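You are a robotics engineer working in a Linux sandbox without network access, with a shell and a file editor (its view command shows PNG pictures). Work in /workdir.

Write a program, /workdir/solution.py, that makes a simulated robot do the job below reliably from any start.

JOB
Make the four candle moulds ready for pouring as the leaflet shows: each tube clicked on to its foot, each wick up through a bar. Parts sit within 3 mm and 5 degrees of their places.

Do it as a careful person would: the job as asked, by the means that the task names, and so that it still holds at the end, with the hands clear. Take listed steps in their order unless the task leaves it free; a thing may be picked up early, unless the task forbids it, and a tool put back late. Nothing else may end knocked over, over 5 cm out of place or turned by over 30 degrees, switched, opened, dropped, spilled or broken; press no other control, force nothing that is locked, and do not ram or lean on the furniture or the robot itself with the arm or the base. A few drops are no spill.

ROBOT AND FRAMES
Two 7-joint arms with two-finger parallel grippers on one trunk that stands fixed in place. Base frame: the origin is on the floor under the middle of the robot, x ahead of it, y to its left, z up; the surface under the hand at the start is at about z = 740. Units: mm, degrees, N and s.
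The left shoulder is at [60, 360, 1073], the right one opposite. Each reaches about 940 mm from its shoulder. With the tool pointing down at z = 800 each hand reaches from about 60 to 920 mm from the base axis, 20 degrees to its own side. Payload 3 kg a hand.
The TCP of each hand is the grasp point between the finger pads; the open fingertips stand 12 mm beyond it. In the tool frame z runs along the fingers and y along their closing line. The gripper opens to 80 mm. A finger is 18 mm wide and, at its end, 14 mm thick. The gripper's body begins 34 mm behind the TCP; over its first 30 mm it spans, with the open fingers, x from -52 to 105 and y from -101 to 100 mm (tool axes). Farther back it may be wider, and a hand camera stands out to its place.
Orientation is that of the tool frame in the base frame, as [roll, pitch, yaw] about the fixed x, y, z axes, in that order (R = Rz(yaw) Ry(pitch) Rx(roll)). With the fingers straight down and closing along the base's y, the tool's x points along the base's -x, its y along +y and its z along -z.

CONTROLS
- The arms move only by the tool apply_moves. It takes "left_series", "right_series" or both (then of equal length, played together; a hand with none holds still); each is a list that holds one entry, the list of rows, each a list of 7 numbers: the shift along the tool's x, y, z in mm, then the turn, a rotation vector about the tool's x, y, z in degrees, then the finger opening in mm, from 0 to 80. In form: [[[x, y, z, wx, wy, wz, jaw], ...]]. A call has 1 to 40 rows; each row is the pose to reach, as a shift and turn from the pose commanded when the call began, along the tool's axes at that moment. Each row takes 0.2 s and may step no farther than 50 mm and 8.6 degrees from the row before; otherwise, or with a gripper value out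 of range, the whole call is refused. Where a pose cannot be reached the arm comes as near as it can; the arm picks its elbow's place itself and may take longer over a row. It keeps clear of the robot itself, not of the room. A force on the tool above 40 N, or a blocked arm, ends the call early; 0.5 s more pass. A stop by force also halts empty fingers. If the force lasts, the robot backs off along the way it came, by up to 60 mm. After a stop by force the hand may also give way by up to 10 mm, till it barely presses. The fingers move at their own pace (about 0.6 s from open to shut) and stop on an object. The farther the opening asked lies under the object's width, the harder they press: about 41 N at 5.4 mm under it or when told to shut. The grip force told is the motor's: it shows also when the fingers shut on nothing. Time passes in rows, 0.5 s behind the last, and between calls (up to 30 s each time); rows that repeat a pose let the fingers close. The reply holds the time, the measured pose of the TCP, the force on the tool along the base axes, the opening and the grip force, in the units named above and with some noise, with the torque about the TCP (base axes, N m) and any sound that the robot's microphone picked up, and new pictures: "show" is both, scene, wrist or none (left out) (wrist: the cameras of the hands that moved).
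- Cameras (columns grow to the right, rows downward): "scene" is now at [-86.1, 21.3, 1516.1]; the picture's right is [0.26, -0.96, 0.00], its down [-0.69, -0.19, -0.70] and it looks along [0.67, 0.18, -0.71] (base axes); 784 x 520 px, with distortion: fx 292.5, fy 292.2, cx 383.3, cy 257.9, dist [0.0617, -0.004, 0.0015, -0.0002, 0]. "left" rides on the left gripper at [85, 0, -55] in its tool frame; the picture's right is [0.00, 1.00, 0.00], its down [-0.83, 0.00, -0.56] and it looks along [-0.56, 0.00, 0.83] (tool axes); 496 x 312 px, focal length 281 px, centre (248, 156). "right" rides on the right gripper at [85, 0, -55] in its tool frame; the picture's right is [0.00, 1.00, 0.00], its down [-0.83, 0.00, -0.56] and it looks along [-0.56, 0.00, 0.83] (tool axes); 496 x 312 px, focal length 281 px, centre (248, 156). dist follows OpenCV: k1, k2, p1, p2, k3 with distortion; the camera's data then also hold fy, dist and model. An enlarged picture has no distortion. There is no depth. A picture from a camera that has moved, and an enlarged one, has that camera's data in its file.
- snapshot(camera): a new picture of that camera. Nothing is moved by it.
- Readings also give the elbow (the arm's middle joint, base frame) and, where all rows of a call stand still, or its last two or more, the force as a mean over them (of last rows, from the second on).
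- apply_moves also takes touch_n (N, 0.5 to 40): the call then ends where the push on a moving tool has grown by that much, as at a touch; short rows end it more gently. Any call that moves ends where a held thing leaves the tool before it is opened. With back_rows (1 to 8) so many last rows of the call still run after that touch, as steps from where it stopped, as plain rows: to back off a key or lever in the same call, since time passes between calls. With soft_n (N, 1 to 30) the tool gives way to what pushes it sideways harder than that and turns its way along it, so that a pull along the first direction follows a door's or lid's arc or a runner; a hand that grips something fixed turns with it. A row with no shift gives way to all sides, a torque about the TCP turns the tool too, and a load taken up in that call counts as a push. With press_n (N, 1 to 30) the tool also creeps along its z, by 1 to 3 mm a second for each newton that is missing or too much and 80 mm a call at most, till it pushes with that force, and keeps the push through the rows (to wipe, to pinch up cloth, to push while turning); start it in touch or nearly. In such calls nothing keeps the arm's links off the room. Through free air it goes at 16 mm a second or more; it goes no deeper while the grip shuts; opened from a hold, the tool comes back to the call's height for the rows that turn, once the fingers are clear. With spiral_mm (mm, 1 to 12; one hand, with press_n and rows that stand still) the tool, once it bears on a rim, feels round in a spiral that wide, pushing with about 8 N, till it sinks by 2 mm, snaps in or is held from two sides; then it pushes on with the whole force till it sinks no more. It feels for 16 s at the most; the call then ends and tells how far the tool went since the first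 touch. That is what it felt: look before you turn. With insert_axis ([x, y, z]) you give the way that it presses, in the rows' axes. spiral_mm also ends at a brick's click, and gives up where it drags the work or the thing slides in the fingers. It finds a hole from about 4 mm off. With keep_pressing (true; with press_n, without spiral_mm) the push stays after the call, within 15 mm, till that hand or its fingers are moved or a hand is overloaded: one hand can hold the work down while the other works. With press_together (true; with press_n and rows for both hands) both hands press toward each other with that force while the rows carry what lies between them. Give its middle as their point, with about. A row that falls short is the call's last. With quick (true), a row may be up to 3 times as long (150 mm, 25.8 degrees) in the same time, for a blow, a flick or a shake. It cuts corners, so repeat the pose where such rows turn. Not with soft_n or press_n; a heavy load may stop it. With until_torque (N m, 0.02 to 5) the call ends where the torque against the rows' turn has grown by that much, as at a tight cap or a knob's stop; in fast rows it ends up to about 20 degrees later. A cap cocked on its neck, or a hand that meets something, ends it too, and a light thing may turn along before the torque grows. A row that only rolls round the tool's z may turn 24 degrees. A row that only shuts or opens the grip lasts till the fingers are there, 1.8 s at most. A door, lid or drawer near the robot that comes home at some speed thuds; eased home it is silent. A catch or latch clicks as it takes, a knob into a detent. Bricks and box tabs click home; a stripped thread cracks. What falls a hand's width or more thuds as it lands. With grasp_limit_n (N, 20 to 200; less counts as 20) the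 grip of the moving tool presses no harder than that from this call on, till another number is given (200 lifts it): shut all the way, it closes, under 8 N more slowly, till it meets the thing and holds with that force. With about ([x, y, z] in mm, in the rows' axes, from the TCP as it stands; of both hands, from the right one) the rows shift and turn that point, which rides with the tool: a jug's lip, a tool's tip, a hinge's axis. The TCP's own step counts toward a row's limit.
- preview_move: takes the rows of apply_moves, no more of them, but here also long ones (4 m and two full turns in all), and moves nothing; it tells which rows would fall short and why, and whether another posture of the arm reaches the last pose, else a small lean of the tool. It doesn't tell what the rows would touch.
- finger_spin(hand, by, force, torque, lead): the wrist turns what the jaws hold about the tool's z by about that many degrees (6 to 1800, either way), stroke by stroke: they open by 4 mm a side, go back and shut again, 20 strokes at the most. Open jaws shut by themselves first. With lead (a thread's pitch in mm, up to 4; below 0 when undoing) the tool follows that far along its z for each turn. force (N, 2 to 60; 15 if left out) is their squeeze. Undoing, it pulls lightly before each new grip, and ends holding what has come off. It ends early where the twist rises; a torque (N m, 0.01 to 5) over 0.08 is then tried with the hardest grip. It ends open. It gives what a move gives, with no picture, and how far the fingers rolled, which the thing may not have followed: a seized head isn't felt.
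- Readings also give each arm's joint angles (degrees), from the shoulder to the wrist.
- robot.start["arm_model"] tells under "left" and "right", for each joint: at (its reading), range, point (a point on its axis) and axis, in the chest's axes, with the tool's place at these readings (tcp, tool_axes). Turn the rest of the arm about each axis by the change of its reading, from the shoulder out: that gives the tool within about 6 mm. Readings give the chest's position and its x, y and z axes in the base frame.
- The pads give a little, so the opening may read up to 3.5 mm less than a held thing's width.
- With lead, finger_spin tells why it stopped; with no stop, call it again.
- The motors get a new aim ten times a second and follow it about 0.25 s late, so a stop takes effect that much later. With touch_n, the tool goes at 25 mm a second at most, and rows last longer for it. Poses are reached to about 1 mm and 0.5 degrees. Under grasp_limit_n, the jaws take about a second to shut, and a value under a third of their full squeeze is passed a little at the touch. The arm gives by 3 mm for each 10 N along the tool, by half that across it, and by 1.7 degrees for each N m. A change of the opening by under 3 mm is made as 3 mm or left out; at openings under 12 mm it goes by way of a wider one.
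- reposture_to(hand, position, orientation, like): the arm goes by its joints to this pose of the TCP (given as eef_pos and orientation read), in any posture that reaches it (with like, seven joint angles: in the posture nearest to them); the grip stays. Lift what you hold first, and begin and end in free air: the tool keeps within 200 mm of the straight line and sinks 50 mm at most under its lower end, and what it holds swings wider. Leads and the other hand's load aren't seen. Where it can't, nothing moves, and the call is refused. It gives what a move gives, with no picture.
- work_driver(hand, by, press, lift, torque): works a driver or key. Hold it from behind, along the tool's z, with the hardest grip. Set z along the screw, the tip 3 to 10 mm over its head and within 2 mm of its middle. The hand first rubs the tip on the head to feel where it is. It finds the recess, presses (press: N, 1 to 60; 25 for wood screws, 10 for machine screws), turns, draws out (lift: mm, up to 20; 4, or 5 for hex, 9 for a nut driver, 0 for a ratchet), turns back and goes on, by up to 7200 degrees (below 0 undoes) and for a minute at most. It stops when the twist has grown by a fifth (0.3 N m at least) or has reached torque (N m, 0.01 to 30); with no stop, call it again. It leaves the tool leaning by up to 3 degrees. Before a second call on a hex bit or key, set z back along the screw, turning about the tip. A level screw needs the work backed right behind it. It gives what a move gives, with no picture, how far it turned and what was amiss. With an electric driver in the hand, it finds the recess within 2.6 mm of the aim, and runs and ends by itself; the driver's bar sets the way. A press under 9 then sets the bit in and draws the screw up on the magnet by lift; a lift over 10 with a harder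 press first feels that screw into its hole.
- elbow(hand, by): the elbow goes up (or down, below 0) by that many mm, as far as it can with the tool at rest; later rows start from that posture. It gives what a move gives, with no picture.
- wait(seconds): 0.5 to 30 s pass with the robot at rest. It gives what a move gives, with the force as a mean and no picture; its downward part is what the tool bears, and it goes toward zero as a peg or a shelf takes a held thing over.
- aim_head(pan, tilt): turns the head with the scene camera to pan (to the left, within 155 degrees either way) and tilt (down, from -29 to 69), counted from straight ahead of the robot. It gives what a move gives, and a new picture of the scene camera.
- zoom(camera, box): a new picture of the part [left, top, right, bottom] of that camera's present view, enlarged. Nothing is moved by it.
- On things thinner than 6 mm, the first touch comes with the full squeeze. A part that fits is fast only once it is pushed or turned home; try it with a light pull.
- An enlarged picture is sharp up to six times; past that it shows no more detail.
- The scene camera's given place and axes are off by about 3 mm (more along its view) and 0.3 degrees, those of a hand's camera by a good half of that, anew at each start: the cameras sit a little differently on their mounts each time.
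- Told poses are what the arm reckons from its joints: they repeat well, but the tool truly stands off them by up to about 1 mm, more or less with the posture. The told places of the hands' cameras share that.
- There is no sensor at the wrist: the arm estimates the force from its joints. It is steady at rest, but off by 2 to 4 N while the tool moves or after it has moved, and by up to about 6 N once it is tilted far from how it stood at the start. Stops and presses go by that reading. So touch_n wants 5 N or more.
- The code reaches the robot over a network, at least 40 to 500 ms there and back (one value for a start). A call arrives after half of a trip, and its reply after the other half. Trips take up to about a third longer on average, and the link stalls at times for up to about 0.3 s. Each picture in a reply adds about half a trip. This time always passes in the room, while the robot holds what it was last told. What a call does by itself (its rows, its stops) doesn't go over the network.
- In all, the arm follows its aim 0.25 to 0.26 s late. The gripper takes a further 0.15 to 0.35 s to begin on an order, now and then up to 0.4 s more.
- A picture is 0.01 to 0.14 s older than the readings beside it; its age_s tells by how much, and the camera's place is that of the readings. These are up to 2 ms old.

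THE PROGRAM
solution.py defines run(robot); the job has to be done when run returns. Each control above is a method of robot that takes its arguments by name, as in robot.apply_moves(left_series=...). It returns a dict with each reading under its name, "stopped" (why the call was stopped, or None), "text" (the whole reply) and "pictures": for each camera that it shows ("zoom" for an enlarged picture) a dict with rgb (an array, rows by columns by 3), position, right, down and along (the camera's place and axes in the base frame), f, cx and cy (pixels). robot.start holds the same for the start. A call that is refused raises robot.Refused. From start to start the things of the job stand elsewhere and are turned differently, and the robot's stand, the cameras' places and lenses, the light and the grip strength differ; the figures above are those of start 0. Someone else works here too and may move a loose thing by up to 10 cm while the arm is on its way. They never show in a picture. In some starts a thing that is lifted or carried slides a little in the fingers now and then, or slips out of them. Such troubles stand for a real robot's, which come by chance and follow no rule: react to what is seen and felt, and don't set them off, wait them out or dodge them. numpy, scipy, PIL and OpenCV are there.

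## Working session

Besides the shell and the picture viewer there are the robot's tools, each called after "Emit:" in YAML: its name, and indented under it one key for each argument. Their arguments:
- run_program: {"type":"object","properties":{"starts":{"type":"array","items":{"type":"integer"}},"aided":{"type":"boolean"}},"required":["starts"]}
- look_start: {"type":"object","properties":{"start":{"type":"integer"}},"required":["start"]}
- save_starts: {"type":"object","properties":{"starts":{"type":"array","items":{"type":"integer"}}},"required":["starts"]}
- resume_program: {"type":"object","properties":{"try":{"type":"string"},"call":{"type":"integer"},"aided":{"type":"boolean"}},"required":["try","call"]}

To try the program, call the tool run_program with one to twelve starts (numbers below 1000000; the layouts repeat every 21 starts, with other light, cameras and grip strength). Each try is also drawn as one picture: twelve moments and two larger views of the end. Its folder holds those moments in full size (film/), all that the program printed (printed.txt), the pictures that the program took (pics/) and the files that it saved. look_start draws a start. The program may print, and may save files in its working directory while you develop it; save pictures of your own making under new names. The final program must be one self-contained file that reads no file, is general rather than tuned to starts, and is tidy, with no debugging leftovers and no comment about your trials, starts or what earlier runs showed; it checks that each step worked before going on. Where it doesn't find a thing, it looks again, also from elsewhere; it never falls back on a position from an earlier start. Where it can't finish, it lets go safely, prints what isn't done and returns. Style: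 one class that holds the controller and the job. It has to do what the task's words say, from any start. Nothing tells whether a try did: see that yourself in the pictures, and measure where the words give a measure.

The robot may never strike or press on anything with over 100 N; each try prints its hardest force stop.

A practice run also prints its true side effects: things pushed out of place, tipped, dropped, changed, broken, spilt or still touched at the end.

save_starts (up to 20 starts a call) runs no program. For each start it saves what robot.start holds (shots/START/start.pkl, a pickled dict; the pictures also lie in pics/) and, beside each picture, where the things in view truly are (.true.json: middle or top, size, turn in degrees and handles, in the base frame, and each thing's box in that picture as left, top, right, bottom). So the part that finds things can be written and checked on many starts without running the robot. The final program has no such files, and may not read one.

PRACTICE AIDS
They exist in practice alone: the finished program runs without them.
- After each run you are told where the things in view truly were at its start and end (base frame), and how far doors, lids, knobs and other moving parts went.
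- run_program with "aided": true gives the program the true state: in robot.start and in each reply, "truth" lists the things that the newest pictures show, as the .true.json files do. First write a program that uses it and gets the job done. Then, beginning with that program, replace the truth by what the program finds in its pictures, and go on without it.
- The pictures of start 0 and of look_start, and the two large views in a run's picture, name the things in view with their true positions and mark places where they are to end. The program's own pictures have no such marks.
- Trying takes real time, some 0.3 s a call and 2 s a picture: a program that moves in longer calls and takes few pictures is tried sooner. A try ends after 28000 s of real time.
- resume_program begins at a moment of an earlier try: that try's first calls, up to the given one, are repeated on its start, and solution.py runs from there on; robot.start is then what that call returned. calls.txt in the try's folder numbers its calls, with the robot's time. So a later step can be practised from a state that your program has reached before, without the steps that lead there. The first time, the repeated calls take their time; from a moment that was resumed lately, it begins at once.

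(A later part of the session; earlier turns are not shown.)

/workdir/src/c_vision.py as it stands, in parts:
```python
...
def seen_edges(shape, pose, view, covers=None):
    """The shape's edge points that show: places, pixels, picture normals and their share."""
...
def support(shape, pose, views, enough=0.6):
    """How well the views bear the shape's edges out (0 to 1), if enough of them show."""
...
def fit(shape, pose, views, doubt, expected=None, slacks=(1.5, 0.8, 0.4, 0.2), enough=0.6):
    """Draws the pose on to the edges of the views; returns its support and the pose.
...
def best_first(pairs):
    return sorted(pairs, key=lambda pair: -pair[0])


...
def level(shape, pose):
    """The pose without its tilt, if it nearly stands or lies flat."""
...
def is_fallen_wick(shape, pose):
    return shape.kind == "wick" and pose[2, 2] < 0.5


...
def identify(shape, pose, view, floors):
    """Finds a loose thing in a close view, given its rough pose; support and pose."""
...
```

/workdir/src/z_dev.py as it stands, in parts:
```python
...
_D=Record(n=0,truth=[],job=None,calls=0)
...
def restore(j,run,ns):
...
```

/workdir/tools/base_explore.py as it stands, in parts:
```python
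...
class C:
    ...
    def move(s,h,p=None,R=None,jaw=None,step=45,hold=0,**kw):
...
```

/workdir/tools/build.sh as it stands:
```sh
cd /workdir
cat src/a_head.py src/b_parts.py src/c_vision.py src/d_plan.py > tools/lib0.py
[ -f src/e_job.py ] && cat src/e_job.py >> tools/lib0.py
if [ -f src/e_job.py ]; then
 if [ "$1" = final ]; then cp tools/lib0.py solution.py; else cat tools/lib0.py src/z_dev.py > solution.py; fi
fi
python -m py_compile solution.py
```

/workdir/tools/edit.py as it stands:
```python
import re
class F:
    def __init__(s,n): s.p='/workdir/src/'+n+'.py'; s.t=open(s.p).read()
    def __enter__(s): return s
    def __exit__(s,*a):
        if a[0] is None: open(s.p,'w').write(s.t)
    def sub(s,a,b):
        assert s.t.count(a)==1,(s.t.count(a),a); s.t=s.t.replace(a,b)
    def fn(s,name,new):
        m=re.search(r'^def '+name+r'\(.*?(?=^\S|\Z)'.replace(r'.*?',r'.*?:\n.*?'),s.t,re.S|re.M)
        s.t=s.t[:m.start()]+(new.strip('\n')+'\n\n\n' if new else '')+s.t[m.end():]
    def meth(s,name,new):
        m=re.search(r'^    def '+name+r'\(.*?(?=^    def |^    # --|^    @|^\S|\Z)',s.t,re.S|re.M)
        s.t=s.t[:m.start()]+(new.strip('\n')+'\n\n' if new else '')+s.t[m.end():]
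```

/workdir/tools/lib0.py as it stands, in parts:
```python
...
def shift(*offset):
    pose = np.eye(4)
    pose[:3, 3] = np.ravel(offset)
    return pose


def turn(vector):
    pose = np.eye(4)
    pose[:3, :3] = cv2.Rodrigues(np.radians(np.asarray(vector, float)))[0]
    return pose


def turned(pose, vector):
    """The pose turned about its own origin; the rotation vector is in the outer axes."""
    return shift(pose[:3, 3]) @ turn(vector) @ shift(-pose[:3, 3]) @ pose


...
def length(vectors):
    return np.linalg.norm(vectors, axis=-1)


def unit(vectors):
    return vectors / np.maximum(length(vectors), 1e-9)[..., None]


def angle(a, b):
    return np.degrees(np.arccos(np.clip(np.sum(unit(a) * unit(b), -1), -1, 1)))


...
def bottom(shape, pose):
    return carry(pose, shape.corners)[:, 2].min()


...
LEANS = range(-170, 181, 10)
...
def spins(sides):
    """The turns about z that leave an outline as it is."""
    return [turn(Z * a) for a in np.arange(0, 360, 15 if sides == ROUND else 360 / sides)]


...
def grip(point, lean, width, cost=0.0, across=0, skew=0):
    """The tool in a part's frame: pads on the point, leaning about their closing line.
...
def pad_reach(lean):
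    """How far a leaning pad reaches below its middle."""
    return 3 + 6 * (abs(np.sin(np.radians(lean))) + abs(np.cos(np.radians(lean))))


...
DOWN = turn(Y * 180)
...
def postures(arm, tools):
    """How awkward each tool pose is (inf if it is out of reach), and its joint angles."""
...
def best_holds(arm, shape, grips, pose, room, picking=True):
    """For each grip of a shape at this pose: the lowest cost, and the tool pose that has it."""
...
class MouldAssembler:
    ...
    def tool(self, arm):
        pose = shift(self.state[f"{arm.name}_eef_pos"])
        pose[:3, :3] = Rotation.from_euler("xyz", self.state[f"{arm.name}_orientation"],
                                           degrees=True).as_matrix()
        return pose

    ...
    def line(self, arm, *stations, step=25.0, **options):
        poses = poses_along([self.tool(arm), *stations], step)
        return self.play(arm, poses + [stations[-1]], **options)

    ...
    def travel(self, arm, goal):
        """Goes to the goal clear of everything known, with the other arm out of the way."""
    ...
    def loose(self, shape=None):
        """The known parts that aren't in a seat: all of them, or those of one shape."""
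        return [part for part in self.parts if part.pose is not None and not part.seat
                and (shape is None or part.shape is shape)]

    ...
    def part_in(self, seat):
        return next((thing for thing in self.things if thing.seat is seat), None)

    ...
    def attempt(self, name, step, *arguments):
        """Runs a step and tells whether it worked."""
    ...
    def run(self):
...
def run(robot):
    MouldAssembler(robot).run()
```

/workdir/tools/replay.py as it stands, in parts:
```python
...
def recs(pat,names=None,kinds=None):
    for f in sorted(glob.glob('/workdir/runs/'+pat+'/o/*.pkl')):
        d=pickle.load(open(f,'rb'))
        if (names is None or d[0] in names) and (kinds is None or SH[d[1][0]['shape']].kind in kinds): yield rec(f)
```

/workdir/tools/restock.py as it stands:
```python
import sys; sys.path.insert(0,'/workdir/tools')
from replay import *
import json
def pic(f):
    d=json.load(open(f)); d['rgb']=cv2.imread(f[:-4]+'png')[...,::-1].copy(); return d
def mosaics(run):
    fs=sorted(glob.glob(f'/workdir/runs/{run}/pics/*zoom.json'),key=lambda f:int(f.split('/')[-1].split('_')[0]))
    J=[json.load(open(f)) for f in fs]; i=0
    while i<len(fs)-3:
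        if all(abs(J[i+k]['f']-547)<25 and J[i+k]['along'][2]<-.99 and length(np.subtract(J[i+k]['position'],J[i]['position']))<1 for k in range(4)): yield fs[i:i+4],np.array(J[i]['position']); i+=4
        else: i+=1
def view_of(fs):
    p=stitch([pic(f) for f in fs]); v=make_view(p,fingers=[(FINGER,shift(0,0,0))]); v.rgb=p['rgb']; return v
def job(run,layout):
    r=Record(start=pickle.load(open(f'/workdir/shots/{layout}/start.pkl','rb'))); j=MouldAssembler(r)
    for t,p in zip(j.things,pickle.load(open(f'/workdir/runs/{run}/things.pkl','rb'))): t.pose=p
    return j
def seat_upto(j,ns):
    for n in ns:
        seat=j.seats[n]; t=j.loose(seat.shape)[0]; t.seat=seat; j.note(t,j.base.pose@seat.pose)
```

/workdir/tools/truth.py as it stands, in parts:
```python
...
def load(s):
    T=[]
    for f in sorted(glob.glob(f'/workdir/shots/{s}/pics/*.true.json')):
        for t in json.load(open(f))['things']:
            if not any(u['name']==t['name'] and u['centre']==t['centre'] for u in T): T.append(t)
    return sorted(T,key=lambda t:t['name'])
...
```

Emit:
resume_program:
  try: "025_start145"
  call: 303
  aided: true

```text
start 145: the program ran to its end; ended at 824 s after 222 calls; force stops 0; side effects: none; picture: runs/032_start145/film.png
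truly, at the start (base frame, mm): mould base middle [715.0, 180.0, 752.0], turned -90.0 degrees; slim mould foot middle [688.0, 553.0, 761.0], turned -175.0 degrees; tabbed wick middle [617.0, 567.0, 806.0], turned -78.0 degrees; wick bar middle [852.0, -240.0, 753.0], turned -37.0 degrees; square mould foot middle [545.0, 661.0, 753.0], turned 29.0 degrees; tabbed wick middle [629.0, 512.0, 806.0], turned -78.0 degrees; wick bar middle [880.0, -181.0, 751.0], turned -50.0 degrees; hexagon mould foot middle [718.0, 486.0, 761.0], turned 106.0 degrees; tabbed wick middle [640.0, 457.0, 806.0], turned -78.0 degrees; wick bar middle [559.0, 85.0, 745.0], turned 107.0 degrees; wide mould foot middle [798.0, 621.0, 761.0], turned -163.0 degrees; tabbed wick middle [652.0, 402.0, 806.0], turned -78.0 degrees; wick bar middle [608.0, 145.0, 745.0], turned 92.0 degrees; slim mould tube middle [660.0, -315.0, 788.0], turned 136.0 degrees; square mould tube middle [779.0, -72.0, 789.0], turned -29.0 degrees; hexagon mould tube middle [715.0, -94.0, 784.0], turned -78.0 degrees
truly, at the end (base frame, mm): mould base middle [715.0, 180.0, 752.0], turned -90.0 degrees; slim mould foot middle [720.0, 303.0, 769.0], turned 157.0 degrees; tabbed wick middle [719.0, 303.0, 833.0], turned -85.0 degrees; wick bar middle [852.0, -240.0, 753.0], turned -37.0 degrees; square mould foot middle [720.0, 224.0, 769.0], turned 0.0 degrees; tabbed wick middle [750.0, 171.0, 774.0], turned -159.0 degrees; wick bar middle [880.0, -181.0, 751.0], turned -50.0 degrees; hexagon mould foot middle [720.0, 142.0, 769.0], turned 150.0 degrees; wick bar middle [559.0, 85.0, 745.0], turned 107.0 degrees; wide mould foot middle [720.0, 57.0, 769.0], turned 141.0 degrees; tabbed wick middle [720.0,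 56.0, 833.0], turned -110.0 degrees; wick bar middle [608.0, 145.0, 745.0], turned 92.0 degrees; slim mould tube middle [660.0, -315.0, 788.0], turned 136.0 degrees; square mould tube middle [439.0, -2.0, 781.0], turned -135.0 degrees; hexagon mould tube middle [720.0, 142.0, 810.0], turned -150.0 degrees; wide mould tube middle [720.0, 57.0, 805.0], turned 167.0 degrees
```

```bash
cd /workdir && tools/lg 145 | grep -vE 'track group|REFUSED| tube 0' | sed 's/ d\[[^]]*\] r\[[^]]*\]//' | cut -c1-130 | sed -n 15,50p
```

```text
 stock c48 #011 wick[750 173 777]t107s47
 stock c53 #012 wick[751 173 765]t101(E9)
== wick of the square mould t508 call 53 cpu8
 plan NONE [751.3 172.7 765.1] tilt101.3 yaw31.0
 identify wick 0.57 [751.6 170.7 780.2] tilt100.0 yaw31.5 E[1.6 -0.3 6.2] yaw-159 tilt105 #013
 plan NONE [751.6 170.7 780.2] tilt100.0 yaw31.5
 plan NONE [751.6 170.7 780.2] tilt100.0 yaw31.5
 plan left cost18.4 RELAY w3 pick [749 186 790 -41 8 -57] place [424 -160 756 -25 -20 94] 4.4s
 plan left cost0.0 RELAY w3 pick [720 305 868 0 0 5] place [440 -160 830 0 0 -6] 1.1s
 identify wick 0.59 [718.8 303.1 836] tilt0.0 yaw-72.0 E[-1.2 0.1 3] yaw-92 tilt0 #014
 plan left cost0.0 RELAY w3 pick [719 303 871 0 0 -7] place [440 -160 830 0 0 -6] 1.0s
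 settle wick 0.56 [720.8 303.2 836] tilt1.4 yaw-72.0 E[0.8 0.2 3] yaw-92 tilt0 #015
 fit wick 0.60 [720.5 303.3 836] tilt1.4 yaw-72.0 E[0.5 0.3 3] yaw-92 tilt0 #016
 c62 l 13 T12} at [721.3 303.4 870.9] F [1.9 0.3 0.2] gap 15.0 
 c63 l 2 at [721.3 303.4 871] F [1.8 0.5 0.6] gap 2.5 
 in_hand wick 0.60 [438.8 -160.8 820] tilt0.7 yaw-120.3 E[-0.2 0.2 3] yaw-140 tilt1 #017
 c70 l 13 T7} at [440.4 -159.9 833.1] F [0.4 -0.3 1.2] gap 2.5 part z798.1 TOUCH 
 height 3.1
 c71 l 2 at [440.4 -159.8 833.1] F [0.6 -0.3 0.6] gap 15.5 
 plan left cost17.9 RELAY w3 pick [749 186 790 -41 8 -57] place [416 160 756 -25 3 -167] 4.8s
 identify wick 0.58 [753.3 171.5 776.5] tilt101.3 yaw34.9 E[3.3 0.5 2.5] yaw-159 tilt105 #018
 plan NONE [753.3 171.5 776.5] tilt101.3 yaw34.9
 plan NONE [753.3 171.5 776.5] tilt101.3 yaw34.9
 plan NONE [753.3 171.5 776.5] tilt101.3 yaw34.9
!!! c53 wick of the square mould: no grip reaches it
 at c76 None []
 stock c83 #019 wick[754 170 777]t99(E5)
 stock c89 #020 wick[751 169 783]t97(E9)
== wick of the square mould t575 call 89 cpu31
 plan left cost21.1 RELAY w3 pick [747 185 792 42 -7 99] place [416 160 756 36 3 12] 4.8s
 identify wick 0.59 [756.5 172.3 780.5] tilt94.2 yaw38.2 E[6.5 1.3 6.5] yaw-159 tilt105 #021
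 plan NONE [756.5 172.3 780.5] tilt94.2 yaw38.2
 plan NONE [756.5 172.3 780.5] tilt94.2 yaw38.2
 plan NONE [756.5 172.3 780.5] tilt94.2 yaw38.2
!!! c89 wick of the square mould: no grip reaches it
 at c92 None []
```

```bash
cd /workdir && cat > /tmp/e.py <<'EOF'
import sys; sys.path.insert(0,'tools')
from edit import F
with F('c_vision') as f:
    f.sub('''    if is_fallen_wick(shape, pose):  # it may lie across anything
        return score, pose
    sight = unit(pose[:3, 3] - views[-1].camera[:3, 3])
''','''    sight = unit(pose[:3, 3] - views[-1].camera[:3, 3])
    if is_fallen_wick(shape, pose):  # it may lie across anything, at any height and slope
        axis = unit(np.cross(sight, pose[:3, 2]))
        for step in (8, 4):
            pose = best_first(fit(shape, shift(way * sight) @ turned(pose, tilt * axis), views,
                                  (6,) * 6, enough=1)
                              for way, tilt in product((-step, 0, step), repeat=2))[0][1]
        return support(shape, pose, views), pose
''')
with F('b_parts') as f:
    f.sub('spins(sides), 41','spins(sides), 39')
EOF
python /tmp/e.py; bash tools/build.sh; cat > /tmp/t.py <<'EOF'
import sys; sys.path.insert(0,'tools')
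from restock import *
np.set_printoptions(precision=0,suppress=True)
ims=[]
for r in list(recs('03[012]*',['identify'],['wick']))[::2]+list(recs('022*40',['identify'],['wick']))+list(recs('020*19',['identify'],['wick']))[-12::3]:
    if r.res[1][2,2]>.5: continue
    s,p=identify(*r.args)
    t=min([t for t in r.truth if t['name']=='tabbed wick'],key=lambda t:length(t['centre']-p[:3,3]))
    print(r.id,'%.2f>%.2f'%(r.res[0],s),r.res[1][:3,3]-t['centre'],p[:3,3]-t['centre'],'t%.0f/%d'%(angle(p[:3,2],Z),t['tilt']))
    v=r.views[0]; im=cv2.resize(v.rgb,None,fx=2,fy=2,interpolation=cv2.INTER_CUBIC)
    for q in seen_edges(r.shape,p,v)[1]: cv2.circle(im,tuple((q*2+1).astype(int).tolist()),1,(255,0,0),-1)
    ims.append('/tmp/w%d.png'%len(ims)); cv2.imwrite(ims[-1],im[...,::-1])
EOF
python /tmp/t.py
```

```text
030s145#022  0.56>0.68 [  2.  -0. -10.] [ 2. -0. -4.] t106/108
030s145#028  0.55>0.72 [ 3. -2.  7.] [ 2.  0. -4.] t106/108
030s145#034  0.61>0.71 [ 1.  1. -9.] [ 1.  1. -7.] t106/108
030s145#040  0.55>0.70 [  2.   0. -10.] [ 2. -0. -4.] t106/108
031s145#016  0.64>0.67 [ 0.  3. -9.] [ 1.  2. -2.] t105/105
031s145#022  0.70>0.64 [ 0.  2. -4.] [ 1.  2. -1.] t106/105
031s145#028  0.71>0.65 [ 1.  2. -4.] [ 1.  2. -1.] t105/105
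032s145#013  0.57>0.66 [ 2. -0.  6.] [ 1.  2. -2.] t104/105
032s145#018  0.58>0.81 [3. 1. 2.] [ 1. -5. -4.] t104/105
032s145#024  0.55>0.62 [ 2. -1. 11.] [ 1.  2. -0.] t106/105
032s145#028  0.59>0.62 [ 2. -1. 10.] [1. 2. 0.] t106/105
032s145#032  0.57>0.63 [2. 0. 4.] [ 1.  2. -1.] t105/105
032s145#038  0.52>0.69 [ 8.  6. 18.] [-1.  7.  5.] t110/105
032s145#042  0.55>0.63 [1. 1. 2.] [ 1.  2. -1.] t105/105
032s145#048  0.77>0.88 [0. 2. 2.] [-0.  2.  0.] t105/105
032s145#052  0.55>0.65 [ 2. -1. 10.] [ 1.  2. -1.] t105/105
032s145#056  0.60>0.68 [  4.  -0. -10.] [ 3.  0. -5.] t102/105
022s40#182  0.32>0.57 [ 15.  12. -15.] [11. -1. -9.] t98/93
022s40#190  0.45>0.53 [  4. -10. -14.] [  3. -10.  -4.] t98/93
022s40#193  0.41>0.49 [  5. -11. -16.] [ 2. -9. -5.] t97/93
020s19#184  0.75>0.72 [-1. -0.  3.] [-1. -1.  5.] t101/94
020s19#191  0.73>0.71 [-1.  0.  3.] [-1. -1.  5.] t101/94
020s19#198  0.63>0.76 [ -1.   3. -11.] [-1.  1. -0.] t101/94
020s19#207  0.66>0.73 [ -1.   2. -11.] [-1. -0.  5.] t100/94
```

```bash
cd /workdir && cat > /tmp/e.py <<'EOF'
import sys; sys.path.insert(0,'tools')
from edit import F
with F('c_vision') as f:
    f.sub('''    if is_fallen_wick(shape, pose):
        tilted.append(turned(pose, Z * 180))
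''','')
EOF
python /tmp/e.py; bash tools/build.sh
```

```text
(no output)
```

Emit:
resume_program:
  try: "025_start145"
  call: 303
  aided: true

```text
start 145: the program ran to its end; ended at 648 s after 167 calls; force stops 0; side effects: none; picture: runs/033_start145/film.png
truly, at the start (base frame, mm): mould base middle [715.0, 180.0, 752.0], turned -90.0 degrees; slim mould foot middle [688.0, 553.0, 761.0], turned -175.0 degrees; tabbed wick middle [617.0, 567.0, 806.0], turned -78.0 degrees; wick bar middle [852.0, -240.0, 753.0], turned -37.0 degrees; square mould foot middle [545.0, 661.0, 753.0], turned 29.0 degrees; tabbed wick middle [629.0, 512.0, 806.0], turned -78.0 degrees; wick bar middle [880.0, -181.0, 751.0], turned -50.0 degrees; hexagon mould foot middle [718.0, 486.0, 761.0], turned 106.0 degrees; tabbed wick middle [640.0, 457.0, 806.0], turned -78.0 degrees; wick bar middle [559.0, 85.0, 745.0], turned 107.0 degrees; wide mould foot middle [798.0, 621.0, 761.0], turned -163.0 degrees; tabbed wick middle [652.0, 402.0, 806.0], turned -78.0 degrees; wick bar middle [608.0, 145.0, 745.0], turned 92.0 degrees; slim mould tube middle [660.0, -315.0, 788.0], turned 136.0 degrees; square mould tube middle [779.0, -72.0, 789.0], turned -29.0 degrees; hexagon mould tube middle [715.0, -94.0, 784.0], turned -78.0 degrees
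truly, at the end (base frame, mm): mould base middle [715.0, 180.0, 752.0], turned -90.0 degrees; slim mould foot middle [720.0, 303.0, 769.0], turned 156.0 degrees; tabbed wick middle [720.0, 303.0, 833.0], turned -92.0 degrees; wick bar middle [852.0, -240.0, 753.0], turned -37.0 degrees; square mould foot middle [720.0, 224.0, 769.0], turned 0.0 degrees; tabbed wick middle [750.0, 171.0, 774.0], turned -159.0 degrees; wick bar middle [880.0, -181.0, 751.0], turned -50.0 degrees; hexagon mould foot middle [720.0, 142.0, 769.0], turned 150.0 degrees; tabbed wick middle [719.0, 141.0, 833.0], turned -99.0 degrees; wick bar middle [559.0, 85.0, 745.0], turned 107.0 degrees; wide mould foot middle [720.0, 57.0, 769.0], turned 141.0 degrees; tabbed wick middle [720.0, 56.0, 833.0], turned -110.0 degrees; wick bar middle [608.0, 145.0, 745.0], turned 92.0 degrees; slim mould tube middle [660.0, -315.0, 788.0], turned 136.0 degrees; square mould tube middle [439.0, -1.0, 781.0], turned -135.0 degrees; hexagon mould tube middle [720.0, 142.0, 810.0], turned -150.0 degrees
```

```bash
cd /workdir && tools/lg 145 | grep -vE 'track group|REFUSED| tube 0' | sed 's/ d\[[^]]*\] r\[[^]]*\]//' | cut -c1-130 | uniq | sed -n 15,56p
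```

```text
 stock c48 #011 wick[750 172 775]t105s46
 stock c53 #012 wick[751 172 769]t103(E6)
== wick of the square mould t509 call 53 cpu8
 plan NONE [751 172.4 768.7] tilt103.2 yaw29.9
 identify wick 0.67 [750.6 172.7 772] tilt104.5 yaw31.7 E[0.6 1.7 -2] yaw-159 tilt105 #013
 plan NONE [750.6 172.7 772] tilt104.5 yaw31.7
!!! c53 wick of the square mould: no grip reaches it
 at c55 None []
 stock c64 #014 
 stock c69 #015 wick[751 173 768]t103(E6)
== wick of the square mould t528 call 69 cpu16
 plan NONE [750.9 172.9 768.1] tilt103.0 yaw30.0
 identify wick 0.65 [750.4 172.6 773.2] tilt105.3 yaw30.1 E[0.4 1.6 -0.8] yaw-159 tilt105 #016
 plan NONE [750.4 172.6 773.2] tilt105.3 yaw30.1
!!! c69 wick of the square mould: no grip reaches it
 at c71 None []
 stock c80 #017 
 stock c85 #018 wick[751 172 770]t102(E4)
== wick of the square mould t546 call 85 cpu24
 plan NONE [751 171.9 770.1] tilt101.8 yaw29.8
 identify wick 0.67 [750.7 172.4 773.1] tilt105.1 yaw30.6 E[0.7 1.4 -0.9] yaw-159 tilt105 #019
 plan NONE [750.7 172.4 773.1] tilt105.1 yaw30.6
!!! c85 wick of the square mould: no grip reaches it
 at c87 None []
 stock c96 #020 
 stock c101 #021 wick[751 173 769]t103(E5)
== wick of the square mould t565 call 101 cpu32
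 plan NONE [751 172.7 769] tilt103.3 yaw30.4
 identify wick 0.63 [750.7 172.4 773.9] tilt105.6 yaw28.9 E[0.7 1.4 -0.1] yaw-159 tilt105 #022
 plan NONE [750.7 172.4 773.9] tilt105.6 yaw28.9
!!! c101 wick of the square mould: no grip reaches it
 at c103 None []
 stock c112 #023 
 stock c117 #024 wick[751 173 767]t103(E7)
== wick of the square mould t584 call 117 cpu40
 plan NONE [751.1 173 767.5] tilt102.6 yaw28.5
 identify wick 0.61 [750.5 172.7 773.1] tilt105.1 yaw26.7 E[0.5 1.7 -0.9] yaw-159 tilt105 #025
 plan NONE [750.5 172.7 773.1] tilt105.1 yaw26.7
!!! c117 wick of the square mould: no grip reaches it
 at c119 None []
 stock c128 #026 
 stock c133 #027 wick[751 173 769]t103(E5)
```

```bash
cd /workdir && cat > /tmp/t.py <<'EOF'
import sys; sys.path.insert(0,'tools')
from restock import *
np.set_printoptions(precision=1,suppress=True)
j=job('025_start145',19)
P,S=pickle.load(open('runs/033_start145/none71.pkl','rb'))
for t,p,s in zip(j.things,P,S): t.pose=p; t.seat=s and [x for x in j.seats if x.name==s][0]
w=[t for t in j.loose() if t.shape.kind=='wick'][0]; slim=j.part_in(j.seats[7])
for ign in ([],[slim]):
  room=j.room(w,*ign)
  for z,wd,d in ((-54,20.2,5.3),(-54,20.2,2),(-58,20.2,2),(-40,3.2,5.3),(-40,3.2,2),(-28,3.2,3),(-15,3.2,2),(44,3.2,2)):
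    A=[a for a in LEANS if 40<=abs(a)<=170]
    G=[grip(((pad_reach(a)-d)*np.sign(a),0,z),a,wd) for a in A]
    c=np.min([best_holds(arm,w.shape,G,w.pose,room)[0] for arm in j.arms],0)
    print(len(ign),z,d,{a:round(float(x),1) for a,x in zip(A,c) if np.isfinite(x)})
EOF
python /tmp/t.py
```

```text
0 -54 5.3 {}
0 -54 2 {-120: 4.7, -110: 4.3, -100: 5.5, 110: 3.6, 120: 2.9}
0 -58 2 {-110: 4.1, -100: 6.1, 110: 1.8}
0 -40 5.3 {}
0 -40 2 {}
0 -28 3 {-130: 5.8, 130: 5.2}
0 -15 2 {}
0 44 2 {}
1 -54 5.3 {}
1 -54 2 {-170: 7.2, -160: 7.3, -150: 1.5, -140: 0.9, -130: 1.0, -120: 2.0, -110: 4.3, -100: 5.5, 110: 3.6, 120: 0.4, 130: 0.5, 140: 1.1}
1 -58 2 {-170: 6.6, -160: 3.3, -150: 1.5, -140: 0.9, -130: 1.0, -120: 2.0, -110: 4.1, -100: 6.1, 110: 1.8, 120: 0.2, 130: 0.5, 140: 1.1}
1 -40 5.3 {}
1 -40 2 {}
1 -28 3 {-150: 6.3, -140: 4.8, -130: 5.8, 130: 5.2, 140: 5.1}
1 -15 2 {}
1 44 2 {}
```

```bash
cd /workdir && cat > /tmp/e.py <<'EOF'
import sys; sys.path.insert(0,'tools')
from edit import F
with F('b_parts') as f:
    f.sub('''    shape.grips += [grip(((pad_reach(a) - 5.3) * np.sign(a), 0, -15), a, 3.2, 1.5)
                    for a in LEANS if 50 <= abs(a) <= 130]
    shape.grips += [grip(((pad_reach(a) - 5.3) * np.sign(a), 0, z), a, width, cost)
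                    for z, width, cost in ((15, 3.2, 3), (44, 3.2, 4), (-54, 20.2, 6))
                    for a in LEANS if 40 <= abs(a) <= 140 and a % 20 == 0]
''','''    for z, depth, width, cost in ((-15, 5.3, 3.2, 1.5), (15, 5.3, 3.2, 3), (44, 4, 3.2, 4),
                                  (-56, 3, 20.2, 6)):  # for a fallen wick; the last takes its tab
        shape.grips += [grip(((pad_reach(a) - depth) * np.sign(a), 0, z), a, width, cost)
                        for a in LEANS if 50 <= abs(a) <= 140]
''')
EOF
python /tmp/e.py; bash tools/build.sh
```

```text
(no output)
```

Emit:
resume_program:
  try: "025_start145"
  call: 303
  aided: true

```text
start 145: the program ran to its end; ended at 1303 s after 475 calls; force stops 0; side effects: none; picture: runs/034_start145/film.png
truly, at the start (base frame, mm): mould base middle [715.0, 180.0, 752.0], turned -90.0 degrees; slim mould foot middle [688.0, 553.0, 761.0], turned -175.0 degrees; tabbed wick middle [617.0, 567.0, 806.0], turned -78.0 degrees; wick bar middle [852.0, -240.0, 753.0], turned -37.0 degrees; square mould foot middle [545.0, 661.0, 753.0], turned 29.0 degrees; tabbed wick middle [629.0, 512.0, 806.0], turned -78.0 degrees; wick bar middle [880.0, -181.0, 751.0], turned -50.0 degrees; hexagon mould foot middle [718.0, 486.0, 761.0], turned 106.0 degrees; tabbed wick middle [640.0, 457.0, 806.0], turned -78.0 degrees; wick bar middle [559.0, 85.0, 745.0], turned 107.0 degrees; wide mould foot middle [798.0, 621.0, 761.0], turned -163.0 degrees; tabbed wick middle [652.0, 402.0, 806.0], turned -78.0 degrees; wick bar middle [608.0, 145.0, 745.0], turned 92.0 degrees; slim mould tube middle [660.0, -315.0, 788.0], turned 136.0 degrees; square mould tube middle [779.0, -72.0, 789.0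], turned -29.0 degrees; hexagon mould tube middle [715.0, -94.0, 784.0], turned -78.0 degrees
truly, at the end (base frame, mm): mould base middle [715.0, 180.0, 752.0], turned -90.0 degrees; slim mould foot middle [720.0, 303.0, 769.0], turned 156.0 degrees; tabbed wick middle [720.0, 303.0, 833.0], turned -92.0 degrees; wick bar middle [852.0, -240.0, 753.0], turned -37.0 degrees; square mould foot middle [720.0, 223.0, 769.0], turned 0.0 degrees; tabbed wick middle [719.0, 223.0, 833.0], turned -62.0 degrees; wick bar middle [880.0, -181.0, 751.0], turned -50.0 degrees; hexagon mould foot middle [720.0, 142.0, 769.0], turned 150.0 degrees; wick bar middle [559.0, 85.0, 745.0], turned 107.0 degrees; wide mould foot middle [720.0, 57.0, 769.0], turned 141.0 degrees; tabbed wick middle [720.0, 56.0, 833.0], turned -110.0 degrees; wick bar middle [608.0, 145.0, 745.0], turned 92.0 degrees; slim mould tube middle [660.0, -315.0, 788.0], turned 136.0 degrees; square mould tube middle [720.0, 223.0, 815.0], turned 0.0 degrees; hexagon mould tube middle [720.0, 142.0, 810.0], turned -150.0 degrees; wide mould tube middle [720.0, 57.0, 805.0], turned 167.0 degrees
```

```bash
cd /workdir && tools/lg 145 | grep -vE 'track group|REFUSED| tube 0|stock c[0-9]* #[0-9]* $' | sed 's/ d\[[^]]*\] r\[[^]]*\]//' | cut -c1-130 | uniq | sed -n 17,52p
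```

```text
== wick of the square mould t510 call 53 cpu8
 plan NONE [750.9 172.6 769.8] tilt103.5 yaw31.1
 identify wick 0.64 [750.6 172.8 773.2] tilt105.3 yaw29.8 E[0.6 1.8 -0.8] yaw-159 tilt105 #013
 plan left cost22.3 RELAY w20 pick [724 218 798 -5 1 -52] place [384 -160 761 -15 -11 81] 6.0s
 settle wick 0.57 [750.2 172.3 773.7] tilt105.0 yaw29.6 E[0.2 1.3 -0.3] yaw-159 tilt105 #014
 fit wick 0.86 [750.1 172.2 773.7] tilt105.0 yaw29.7 E[0.1 1.2 -0.3] yaw-159 tilt105 #015
 c60 l 12 T12} at [724.1 217.7 798.6] F [0.4 0.4 2.1] gap 32.0 
 c61 l 2 at [724.1 217.7 798.8] F [0.5 -0.1 2.6] gap 18.2 
 in_hand wick 0.70 [440.2 -159.7 770.4] tilt95.3 yaw90.5 E[-0.8 -0.7 -0.6] yaw-93 tilt94 #016
 c68 l 14 T7} at [383.4 -159.5 760.6] F [-0.2 -0.8 1.1] gap 18.2 part z746.2 TOUCH 
 height 0.3
 c69 l 2 at [383.4 -159.4 760.6] F [0.0 -1.1 0.3] gap 26.2 
 plan right cost7.8 direct w3 pick [427 -160 756 35 3 12] place [712 225 819 -60 -31 99] 2.1s
 identify wick 0.69 [434.6 -158.6 732.7] tilt108.3 yaw90.2 E[-6.4 0.4 -13.3] yaw-93 tilt94 #017
 plan right cost8.3 direct w3 pick [424 -159 770 48 3 11] place [712 225 819 -60 -31 99] 2.3s
 settle wick 0.61 [429.5 -158.8 738.2] tilt112.9 yaw90.1 E[-11.5 0.2 -7.8] yaw-93 tilt94 #018
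 fit wick 0.67 [429.5 -158.8 738.2] tilt112.9 yaw90.1 E[-11.5 0.2 -7.8] yaw-93 tilt94 #019
 plan right cost8.6 direct w3 pick [420 -159 775 53 3 11] place [712 225 819 -60 -31 99] 2.3s
 settle wick 0.56 [428.2 -158.5 733.5] tilt112.5 yaw90.1 E[-12.8 0.5 -12.5] yaw-93 tilt94 #020
 fit wick 0.55 [428.1 -158.4 733.5] tilt112.5 yaw90.1 E[-12.9 0.6 -12.5] yaw-93 tilt94 #021
 plan right cost8.5 direct w3 pick [419 -158 775 52 3 11] place [712 225 819 -60 -31 99] 2.4s
 settle wick 0.40 [427.4 -158.8 747.5] tilt115.2 yaw90.0 E[-13.6 0.2 1.5] yaw-93 tilt94 #022
 fit wick 0.44 [427.3 -158.9 747.5] tilt115.2 yaw89.8 E[-13.7 0.1 1.5] yaw-93 tilt94 #023
 plan right cost8.7 direct w3 pick [419 -159 778 55 3 11] place [712 225 819 -60 -31 99] 2.4s
 settle wick 0.43 [426.6 -158.8 743.7] tilt112.7 yaw90.1 E[-14.4 0.2 -2.3] yaw-93 tilt94 #024
 fit wick 0.46 [426.6 -158.8 743.7] tilt112.7 yaw89.9 E[-14.4 0.2 -2.3] yaw-93 tilt94 #025
 plan right cost8.5 direct w3 pick [417 -159 775 53 3 11] place [712 225 819 -60 -31 99] 2.4s
 settle wick 0.41 [423 -158.7 738.1] tilt117.5 yaw90.2 E[-18 0.3 -7.9] yaw-93 tilt94 #026
 fit wick 0.44 [423 -158.8 738.1] tilt117.5 yaw90.2 E[-18 0.2 -7.9] yaw-93 tilt94 #027
 plan right cost8.8 direct w3 pick [415 -159 780 57 3 11] place [712 225 819 -60 -31 99] 2.3s
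 settle wick 0.40 [411.1 -158.8 748.2] tilt122.9 yaw90.1 E[-29.9 0.2 2.2] yaw-93 tilt94 #028
 fit wick 0.34 [411.1 -158.7 748.2] tilt122.9 yaw90.0 E[-29.9 0.3 2.2] yaw-93 tilt94 #029
 identify wick 0.50 [436.2 -158.8 749.4] tilt116.0 yaw90.0 E[-4.8 0.2 3.4] yaw-93 tilt94 #030
 plan right cost8.7 direct w3 pick [428 -159 778 56 3 11] place [712 225 819 -60 -31 99] 2.2s
 identify wick 0.63 [447.2 -158.8 753.2] tilt124.2 yaw86.9 E[6.2 0.2 7.2] yaw-93 tilt94 #031
 plan right cost9.2 direct w3 pick [441 -160 786 64 4 8] place [712 225 819 -60 -31 99] 2.3s
```

```bash
cd /workdir && cat > /tmp/e.py <<'EOF'
import sys; sys.path.insert(0,'tools')
from edit import F
with F('c_vision') as f:
    f.fn('settle','''def settle_wick(shape, pose, views):
    """The fine fit of a fallen wick; its height and slope can be told only where its tab shows."""
    score, pose = fit(shape, pose, views, (2, 2, 0.02, 0.02, 0.02, 4))
    if max(seen_edges(shape, pose, view, view.fingers)[3] for view in views) < 0.85:
        return score, pose
    sight = unit(pose[:3, 3] - views[0].camera[:3, 3])
    axis = unit(np.cross(sight, pose[:3, 2]))
    for step in (8, 4):
        starts = [shift(way * sight) @ turned(pose, tilt * axis)
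                  for way, tilt in product((-step, 0, step), repeat=2)]
        pose = best_first(fit(shape, start, views, (6,) * 6, enough=1) for start in starts)[0][1]
    return support(shape, pose, views), pose


def settle(shape, pose, views, floors):
    """The fine fit of a loose thing, set on one of the floors if it can be; support and pose."""
    if is_fallen_wick(shape, pose):
        return settle_wick(shape, pose, views)
    slacks = 0.8, 0.4, 0.3
    score, pose = fit(shape, pose, views, (4, 4, 4, 6, 6, 6), slacks=slacks)
    sight = unit(pose[:3, 3] - views[-1].camera[:3, 3])
    for stance, tilt in ((level(shape, pose), 0.01), (pose, 3)):
        fits = best_first(fit(shape, shift(sight * gap / max(-sight[2], 0.3)) @ stance, views,
                              (4, 4, 0.02, tilt, tilt, 6), slacks=slacks)
                          for gap in bottom(shape, stance) - floors if abs(gap) < 7)
        if fits and fits[0][0] > min(score - 0.15, 0.55):
            return fits[0]
    return score, pose
''')
    f.sub('''    best = 0.0, pose
    for reach, stances in product((30, 6), (plain, tilted)):
''','''    best, choices, doubt = (0.0, pose), (plain, tilted), (6, 6, 2, 10, 10, 10)
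    if is_fallen_wick(shape, pose):
        choices, doubt = (plain,), (6, 6, 0.02, 0.02, 0.02, 10)
    for reach, stances in product((30, 6), choices):
''')
    f.sub('''fit(shape, start, [view], (6, 6, 2, 10, 10, 10), slacks=slacks)''','''fit(shape, start, [view], doubt, slacks=slacks)''')
with F('e_job') as f:
    f.sub('''                self.move, move.thing = move, thing
''','''                if is_fallen_wick(shape, expected) and not first:
                    arm.opening = 60.0  # so that its tab shows between the fingers
                self.move, move.thing = move, thing
''')
EOF
python /tmp/e.py; cat src/exp_late.txt | head -30
```

```text
def experiment(j):
    seed=int(abs(j.state['left_eef_pos'][0]*1000+j.state['right_eef_pos'][1]*77))%100000+SALT
    rng=np.random.default_rng(seed)
    todo={k:int(rng.integers(0,4)) for k in KINDS}; count={k:0 for k in KINDS}
    orig=j.reposture
    def reposture(arm,joints):
        k=arm.load.shape.kind if arm.load else None
        if k in todo and apart(linkage(arm,joints)[2][-1],j.base.pose@shift(0,0,200))[0]<170 and sys._getframe(1).f_code.co_name=='travel':
            count[k]+=1
            if count[k]==todo[k]+1:
                n=min(int(rng.uniform(0.6,1.25)*len(joints)),len(joints))
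                if n>=2: orig(arm,joints[:n])
                print('!!! DROP',k,(j.tool(arm)@arm.held)[:3,3],'c%d'%_D.calls)
                g=min(j.gap(arm)+8,80)
                r=j.robot.apply_moves(**{arm.name+'_series':[[[0,0,0,0,0,0,g]]*5]})
                j.set_fingers(arm,0)
        return orig(arm,joints)
    j.reposture=reposture
    j.run()
SALT=0; KINDS=('foot','wick','tube','bar')
```

```bash
cd /workdir && cat > src/exp.py <<'EOF'
def experiment(j):
    restore(j,RUN,range(8)); j.first_survey=lambda:None
    rng=np.random.default_rng(SEED)
    for k in range(4):
        for rep in range(3):
            w=j.part_in(j.seats[4+k]); arm=j.arms[0]; arm.opening=0.
            a=rng.uniform(0,360); d=turn(Z*a)[:3,0]
            c=w.pose[:3,3]*(1,1,0)+Z*890
            T=min((shift(c-25*d)@turn(Z*(a+b))@DOWN for b in (90,270)),key=lambda T:postures(arm,T[None])[0][0])
            j.travel(arm,T); j.line(arm,shift(62*d-8*Z)@T,step=25); j.line(arm,shift(60*Z)@j.tool(arm)); j.robot.snapshot(camera='scene')
            print('!!! TOPPLE',k,'dir %.0f'%a,[(t['centre'],t['tilt']) for t in _D.truth if t['name']=='tabbed wick' and t['tilt']>5],'c%d'%_D.calls)
            for i,s in enumerate(j.seats): s.tries=0 if i<8+k+(rep==2) else 99
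            j.seats[4].tries=3; j.move=None
            if rep<2: j.attempt('rec',j.recover,j.seats[8+k])
            j.run()
            if not all(map(j.part_in,j.seats[:8+k+(rep==2)])): return
RUN='025_start145'; SEED=1
EOF
bash tools/build.sh
```

```text
(no output)
```

Emit:
resume_program:
  try: "025_start145"
  call: 240
  aided: true

```text
start 145: the program ran to its end; ended at 351 s after 13 calls; force stops 0; side effects: moulds wick3 is still touched; picture: runs/035_start145/film.png
truly, at the start (base frame, mm): mould base middle [715.0, 180.0, 752.0], turned -90.0 degrees; slim mould foot middle [688.0, 553.0, 761.0], turned -175.0 degrees; tabbed wick middle [617.0, 567.0, 806.0], turned -78.0 degrees; wick bar middle [852.0, -240.0, 753.0], turned -37.0 degrees; square mould foot middle [545.0, 661.0, 753.0], turned 29.0 degrees; tabbed wick middle [629.0, 512.0, 806.0], turned -78.0 degrees; wick bar middle [880.0, -181.0, 751.0], turned -50.0 degrees; hexagon mould foot middle [718.0, 486.0, 761.0], turned 106.0 degrees; tabbed wick middle [640.0, 457.0, 806.0], turned -78.0 degrees; wick bar middle [559.0, 85.0, 745.0], turned 107.0 degrees; wide mould foot middle [798.0, 621.0, 761.0], turned -163.0 degrees; tabbed wick middle [652.0, 402.0, 806.0], turned -78.0 degrees; wick bar middle [608.0, 145.0, 745.0], turned 92.0 degrees; slim mould tube middle [660.0, -315.0, 788.0], turned 136.0 degrees; square mould tube middle [779.0, -72.0, 789.0], turned -29.0 degrees; hexagon mould tube middle [715.0, -94.0, 784.0], turned -78.0 degrees
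truly, at the end (base frame, mm): mould base middle [715.0, 180.0, 752.0], turned -90.0 degrees; slim mould foot middle [720.0, 303.0, 769.0], turned 156.0 degrees; tabbed wick middle [720.0, 303.0, 833.0], turned -92.0 degrees; wick bar middle [852.0, -240.0, 753.0], turned -37.0 degrees; square mould foot middle [720.0, 224.0, 769.0], turned 0.0 degrees; tabbed wick middle [720.0, 224.0, 833.0], turned -107.0 degrees; wick bar middle [880.0, -181.0, 751.0], turned -50.0 degrees; hexagon mould foot middle [720.0, 141.0, 769.0], turned 150.0 degrees; tabbed wick middle [720.0, 140.0, 833.0], turned -99.0 degrees; wick bar middle [559.0, 85.0, 745.0], turned 107.0 degrees; wide mould foot middle [719.0, 57.0, 769.0], turned 141.0 degrees; tabbed wick middle [730.0, 58.0, 833.0], turned -109.0 degrees; wick bar middle [608.0, 145.0, 745.0], turned 92.0 degrees; slim mould tube middle [660.0, -315.0, 788.0], turned 136.0 degrees; square mould tube middle [779.0, -72.0, 789.0], turned -29.0 degrees; hexagon mould tube middle [715.0, -94.0, 784.0], turned -78.0 degrees
```

```bash
cd /workdir && tools/sm 145 | grep -vE 'REFUSED|Not done|inspect' | cut -c1-130
```

```text
#### 145
Traceback (most recent call last):
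RuntimeError: the left arm did not arrive (out of reach)
```

```bash
cd /workdir && tools/lg 145 | head -5 | cut -c1-250; sed -i 's/arm.opening=0\./j.set_fingers(arm,14)/; s/c-25\*d/c-35*d/; s/shift(62\*d/shift(65*d/' src/exp.py
```

```text
 c5 l 2 at [720.2 304 1007.3] d[0.1 0 0] r[0 0 0] F [0.6 0.8 0.2] gap 80.0 
 c12 l 3 at [747 59.8 898.7] d[1.4 -0.8 8.7] r[-0.5 -0.5 -0.2] F [1.7 -1.1 14.0] gap 0.0 
 TEXT ["left joints allow a turn about the tool's z of: [160.0 -200.0]"]
 c13 l 2 at [747.7 60.4 897] d[2.1 -0.2 7] r[0 -0.2 -0.2] F [2.8 -0.5 23.4] gap 0.0 
 TEXT ["left joints allow a turn about the tool's z of: [160.0 -200.0]"]
```

Emit:
resume_program:
  try: "025_start145"
  call: 240
  aided: true

```text
start 145: the program ran to its end; ended at 4322 s after 2183 calls; force stops 0; side effects: none; picture: runs/036_start145/film.png
truly, at the start (base frame, mm): mould base middle [715.0, 180.0, 752.0], turned -90.0 degrees; slim mould foot middle [688.0, 553.0, 761.0], turned -175.0 degrees; tabbed wick middle [617.0, 567.0, 806.0], turned -78.0 degrees; wick bar middle [852.0, -240.0, 753.0], turned -37.0 degrees; square mould foot middle [545.0, 661.0, 753.0], turned 29.0 degrees; tabbed wick middle [629.0, 512.0, 806.0], turned -78.0 degrees; wick bar middle [880.0, -181.0, 751.0], turned -50.0 degrees; hexagon mould foot middle [718.0, 486.0, 761.0], turned 106.0 degrees; tabbed wick middle [640.0, 457.0, 806.0], turned -78.0 degrees; wick bar middle [559.0, 85.0, 745.0], turned 107.0 degrees; wide mould foot middle [798.0, 621.0, 761.0], turned -163.0 degrees; tabbed wick middle [652.0, 402.0, 806.0], turned -78.0 degrees; wick bar middle [608.0, 145.0, 745.0], turned 92.0 degrees; slim mould tube middle [660.0, -315.0, 788.0], turned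 136.0 degrees; square mould tube middle [779.0, -72.0, 789.0], turned -29.0 degrees; hexagon mould tube middle [715.0, -94.0, 784.0], turned -78.0 degrees
truly, at the end (base frame, mm): mould base middle [715.0, 180.0, 752.0], turned -90.0 degrees; slim mould foot middle [719.0, 304.0, 769.0], turned 157.0 degrees; tabbed wick middle [719.0, 304.0, 833.0], turned -178.0 degrees; wick bar middle [852.0, -240.0, 753.0], turned -37.0 degrees; square mould foot middle [720.0, 223.0, 769.0], turned 0.0 degrees; tabbed wick middle [720.0, 224.0, 833.0], turned 143.0 degrees; wick bar middle [880.0, -181.0, 751.0], turned -50.0 degrees; hexagon mould foot middle [720.0, 142.0, 769.0], turned 150.0 degrees; tabbed wick middle [721.0, 142.0, 833.0], turned -30.0 degrees; wick bar middle [559.0, 85.0, 745.0], turned 107.0 degrees; wide mould foot middle [719.0, 57.0, 769.0], turned 138.0 degrees; tabbed wick middle [719.0, 58.0, 833.0], turned 75.0 degrees; wick bar middle [608.0, 144.0, 745.0], turned 92.0 degrees; slim mould tube middle [719.0, 304.0, 822.0], turned -169.0 degrees; square mould tube middle [720.0, 223.0, 815.0], turned -90.0 degrees; hexagon mould tube middle [720.0, 142.0, 810.0], turned -90.0 degrees
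```

```bash
cd /workdir && tools/sm 145 | grep -vE 'REFUSED|Not done|inspect' | cut -c1-130
```

```text
#### 145
!!! TOPPLE 0 dir 184 [([662.0 40.0 766.0] 117)] c16
!!! c37 wick of the wide mould: it is not where it was seen
!!! TOPPLE 0 dir 342 [([781.0 53.0 765.0] 117)] c129
!!! TOPPLE 0 dir 52 [([766.0 99.0 765.0] 117)] c230
!!! c230 tube of the wide mould: its wick does not stand in the foot
!!! TOPPLE 1 dir 342 [([774.0 122.0 766.0] 117)] c368
!!! c386 wick of the hexagon mould: it is not where it was seen
!!! c438 wick of the hexagon mould: it is not where it was seen
!!! c470 wick of the hexagon mould: it is not where it was seen
!!! c502 wick of the hexagon mould: it is not where it was seen
!!! TOPPLE 1 dir 112 [([698.0 198.0 777.0] 102)] c621
!!! TOPPLE 1 dir 152 [([662.0 161.0 770.0] 110)] c718
!!! c718 tube of the hexagon mould: its wick does not stand in the foot
!!! TOPPLE 2 dir 298 [([765.0 182.0 766.0] 117)] c836
!!! c852 wick of the square mould: no grip reaches it
!!! TOPPLE 2 dir 147 [([639.0 248.0 757.0] 107)] c968
!!! TOPPLE 2 dir 198 [([664.0 199.0 766.0] 116)] c1043
!!! c1043 tube of the square mould: its wick does not stand in the foot
!!! c1087 wick of the square mould: it is not where it was seen
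!!! c1150 wick of the square mould: no grip reaches it
!!! TOPPLE 3 dir 10 [([778.0 313.0 764.0] 116)] c1269
!!! TOPPLE 3 dir 271 [([717.0 269.0 827.0] 38)] c1361
!!! c1384 wick of the slim mould: it is not where it was seen
!!! c1433 wick of the slim mould: it is not where it was seen
!!! c1471 wick of the slim mould: it is not where it was seen
!!! c1511 wick of the slim mould: it is not where it was seen
!!! c1586 wick of the slim mould: it is not where it was seen
!!! TOPPLE 3 dir 194 [([664.0 284.0 765.0] 115)] c1737
!!! c1737 tube of the slim mould: its wick does not stand in the foot
!!! c1801 wick of the slim mould: it is not where it was seen
!!! c1884 wick of the slim mould: it is not where it was seen
!!! c1929 wick of the slim mould: it is not where it was seen
!!! c1974 wick of the slim mould: it is not where it was seen
!!! c2027 wick of the slim mould: it is not where it was seen
!!! c2072 wick of the slim mould: it is not where it was seen
END t4322 calls 2179 cpu 1349
```

```bash
cd /workdir && for c in 37 386 1433 1801; do tools/lg 145 | awk -v c="call $c " '/^==/{on=index($0,c)} on' | sed '/!!!/q' | grep -E 'identify|settle|fit|plan|stock' | sed -E 's/ d\[[^]]*\] r\[[^]]*\]//; s/ wick//; s/ yaw[-0-9.]+//g; s/^ (identify|settle|fit) ([0-9.]+) \[[^]]*\]/\1 \2/; s/ plan ([lr])[a-z]* cost[0-9.]* ([a-zA-Z]*) w([0-9]*) pick \[[-0-9]* [-0-9]* [0-9]* ([-0-9]*).*/P\1\3,\4/; s/tilt/t/g; s/identify/id/; s/settle/se/; s/\.[0-9]([] ])/\1/g; s/plan NONE.*/NONE/' | head -14 | tr '\n' '|'; echo; echo; done
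```

```text
Pl3,57|id 0.68 t117 E[1 1 -0] t117 #003|Pl3,67|se 0.62 t118 E[-1 0 1] t117 #004|fit 0.65 t118 E[-1 0 1] t117 #005|Pl3,68|se 0.60 t118 E[5 2 -6] t117 #006|fit 0.71 t118 E[5 2 -6] t117 #007|Pl3,69|se 0.66 t120 E[11 3 -10] t117 #008|fit 0.55 t120 E[11 3 -10] t117 #009|Pl3,71|se 0.44 t117 E[9 4 3] t117 #010|fit 0.39 t117 E[9 3 3] t117 #011|

Pl3,28|id 0.83 t117 E[0 -0 -1] t117 #103|Pl3,-18|se 0.83 t117 E[0 0 -0] t117 #104|fit 0.89 t117 E[0 0 -0] t117 #105|Pr3,-37|id 0.27 t128 E[-0 2 14] t94 #107| stock c418 #108 |

Pl20,-7|id 0.75 t112 E[0 3 -38] t38 #366|Pl3,22|se 0.46 t111 E[0 3 -38] t38 #367|fit 0.13 t111 E[0 3 -38] t38 #368|id 0.00 t112 E[0 3 -38] t38 #369| stock c1447 #370 |

Pl3,-3|id 0.57 t112 E[0 -0 1] t114 #444|Pr3,43|se 0.49 t115 E[-8 -2 5] t114 #445|fit 0.58 t115 E[-8 -2 5] t114 #446|Pl3,-35|se 0.58 t115 E[3 0 -2] t114 #447|fit 0.61 t115 E[3 0 -2] t114 #448|Pl3,-6|se 0.58 t113 E[1 -0 0] t114 #449|fit 0.56 t113 E[1 -0 0] t114 #450|Pl3,-36|id 0.28 t134 E[-8 -2 11] t94 #452| stock c1842 #453[437 -160 745]t98s56|
```

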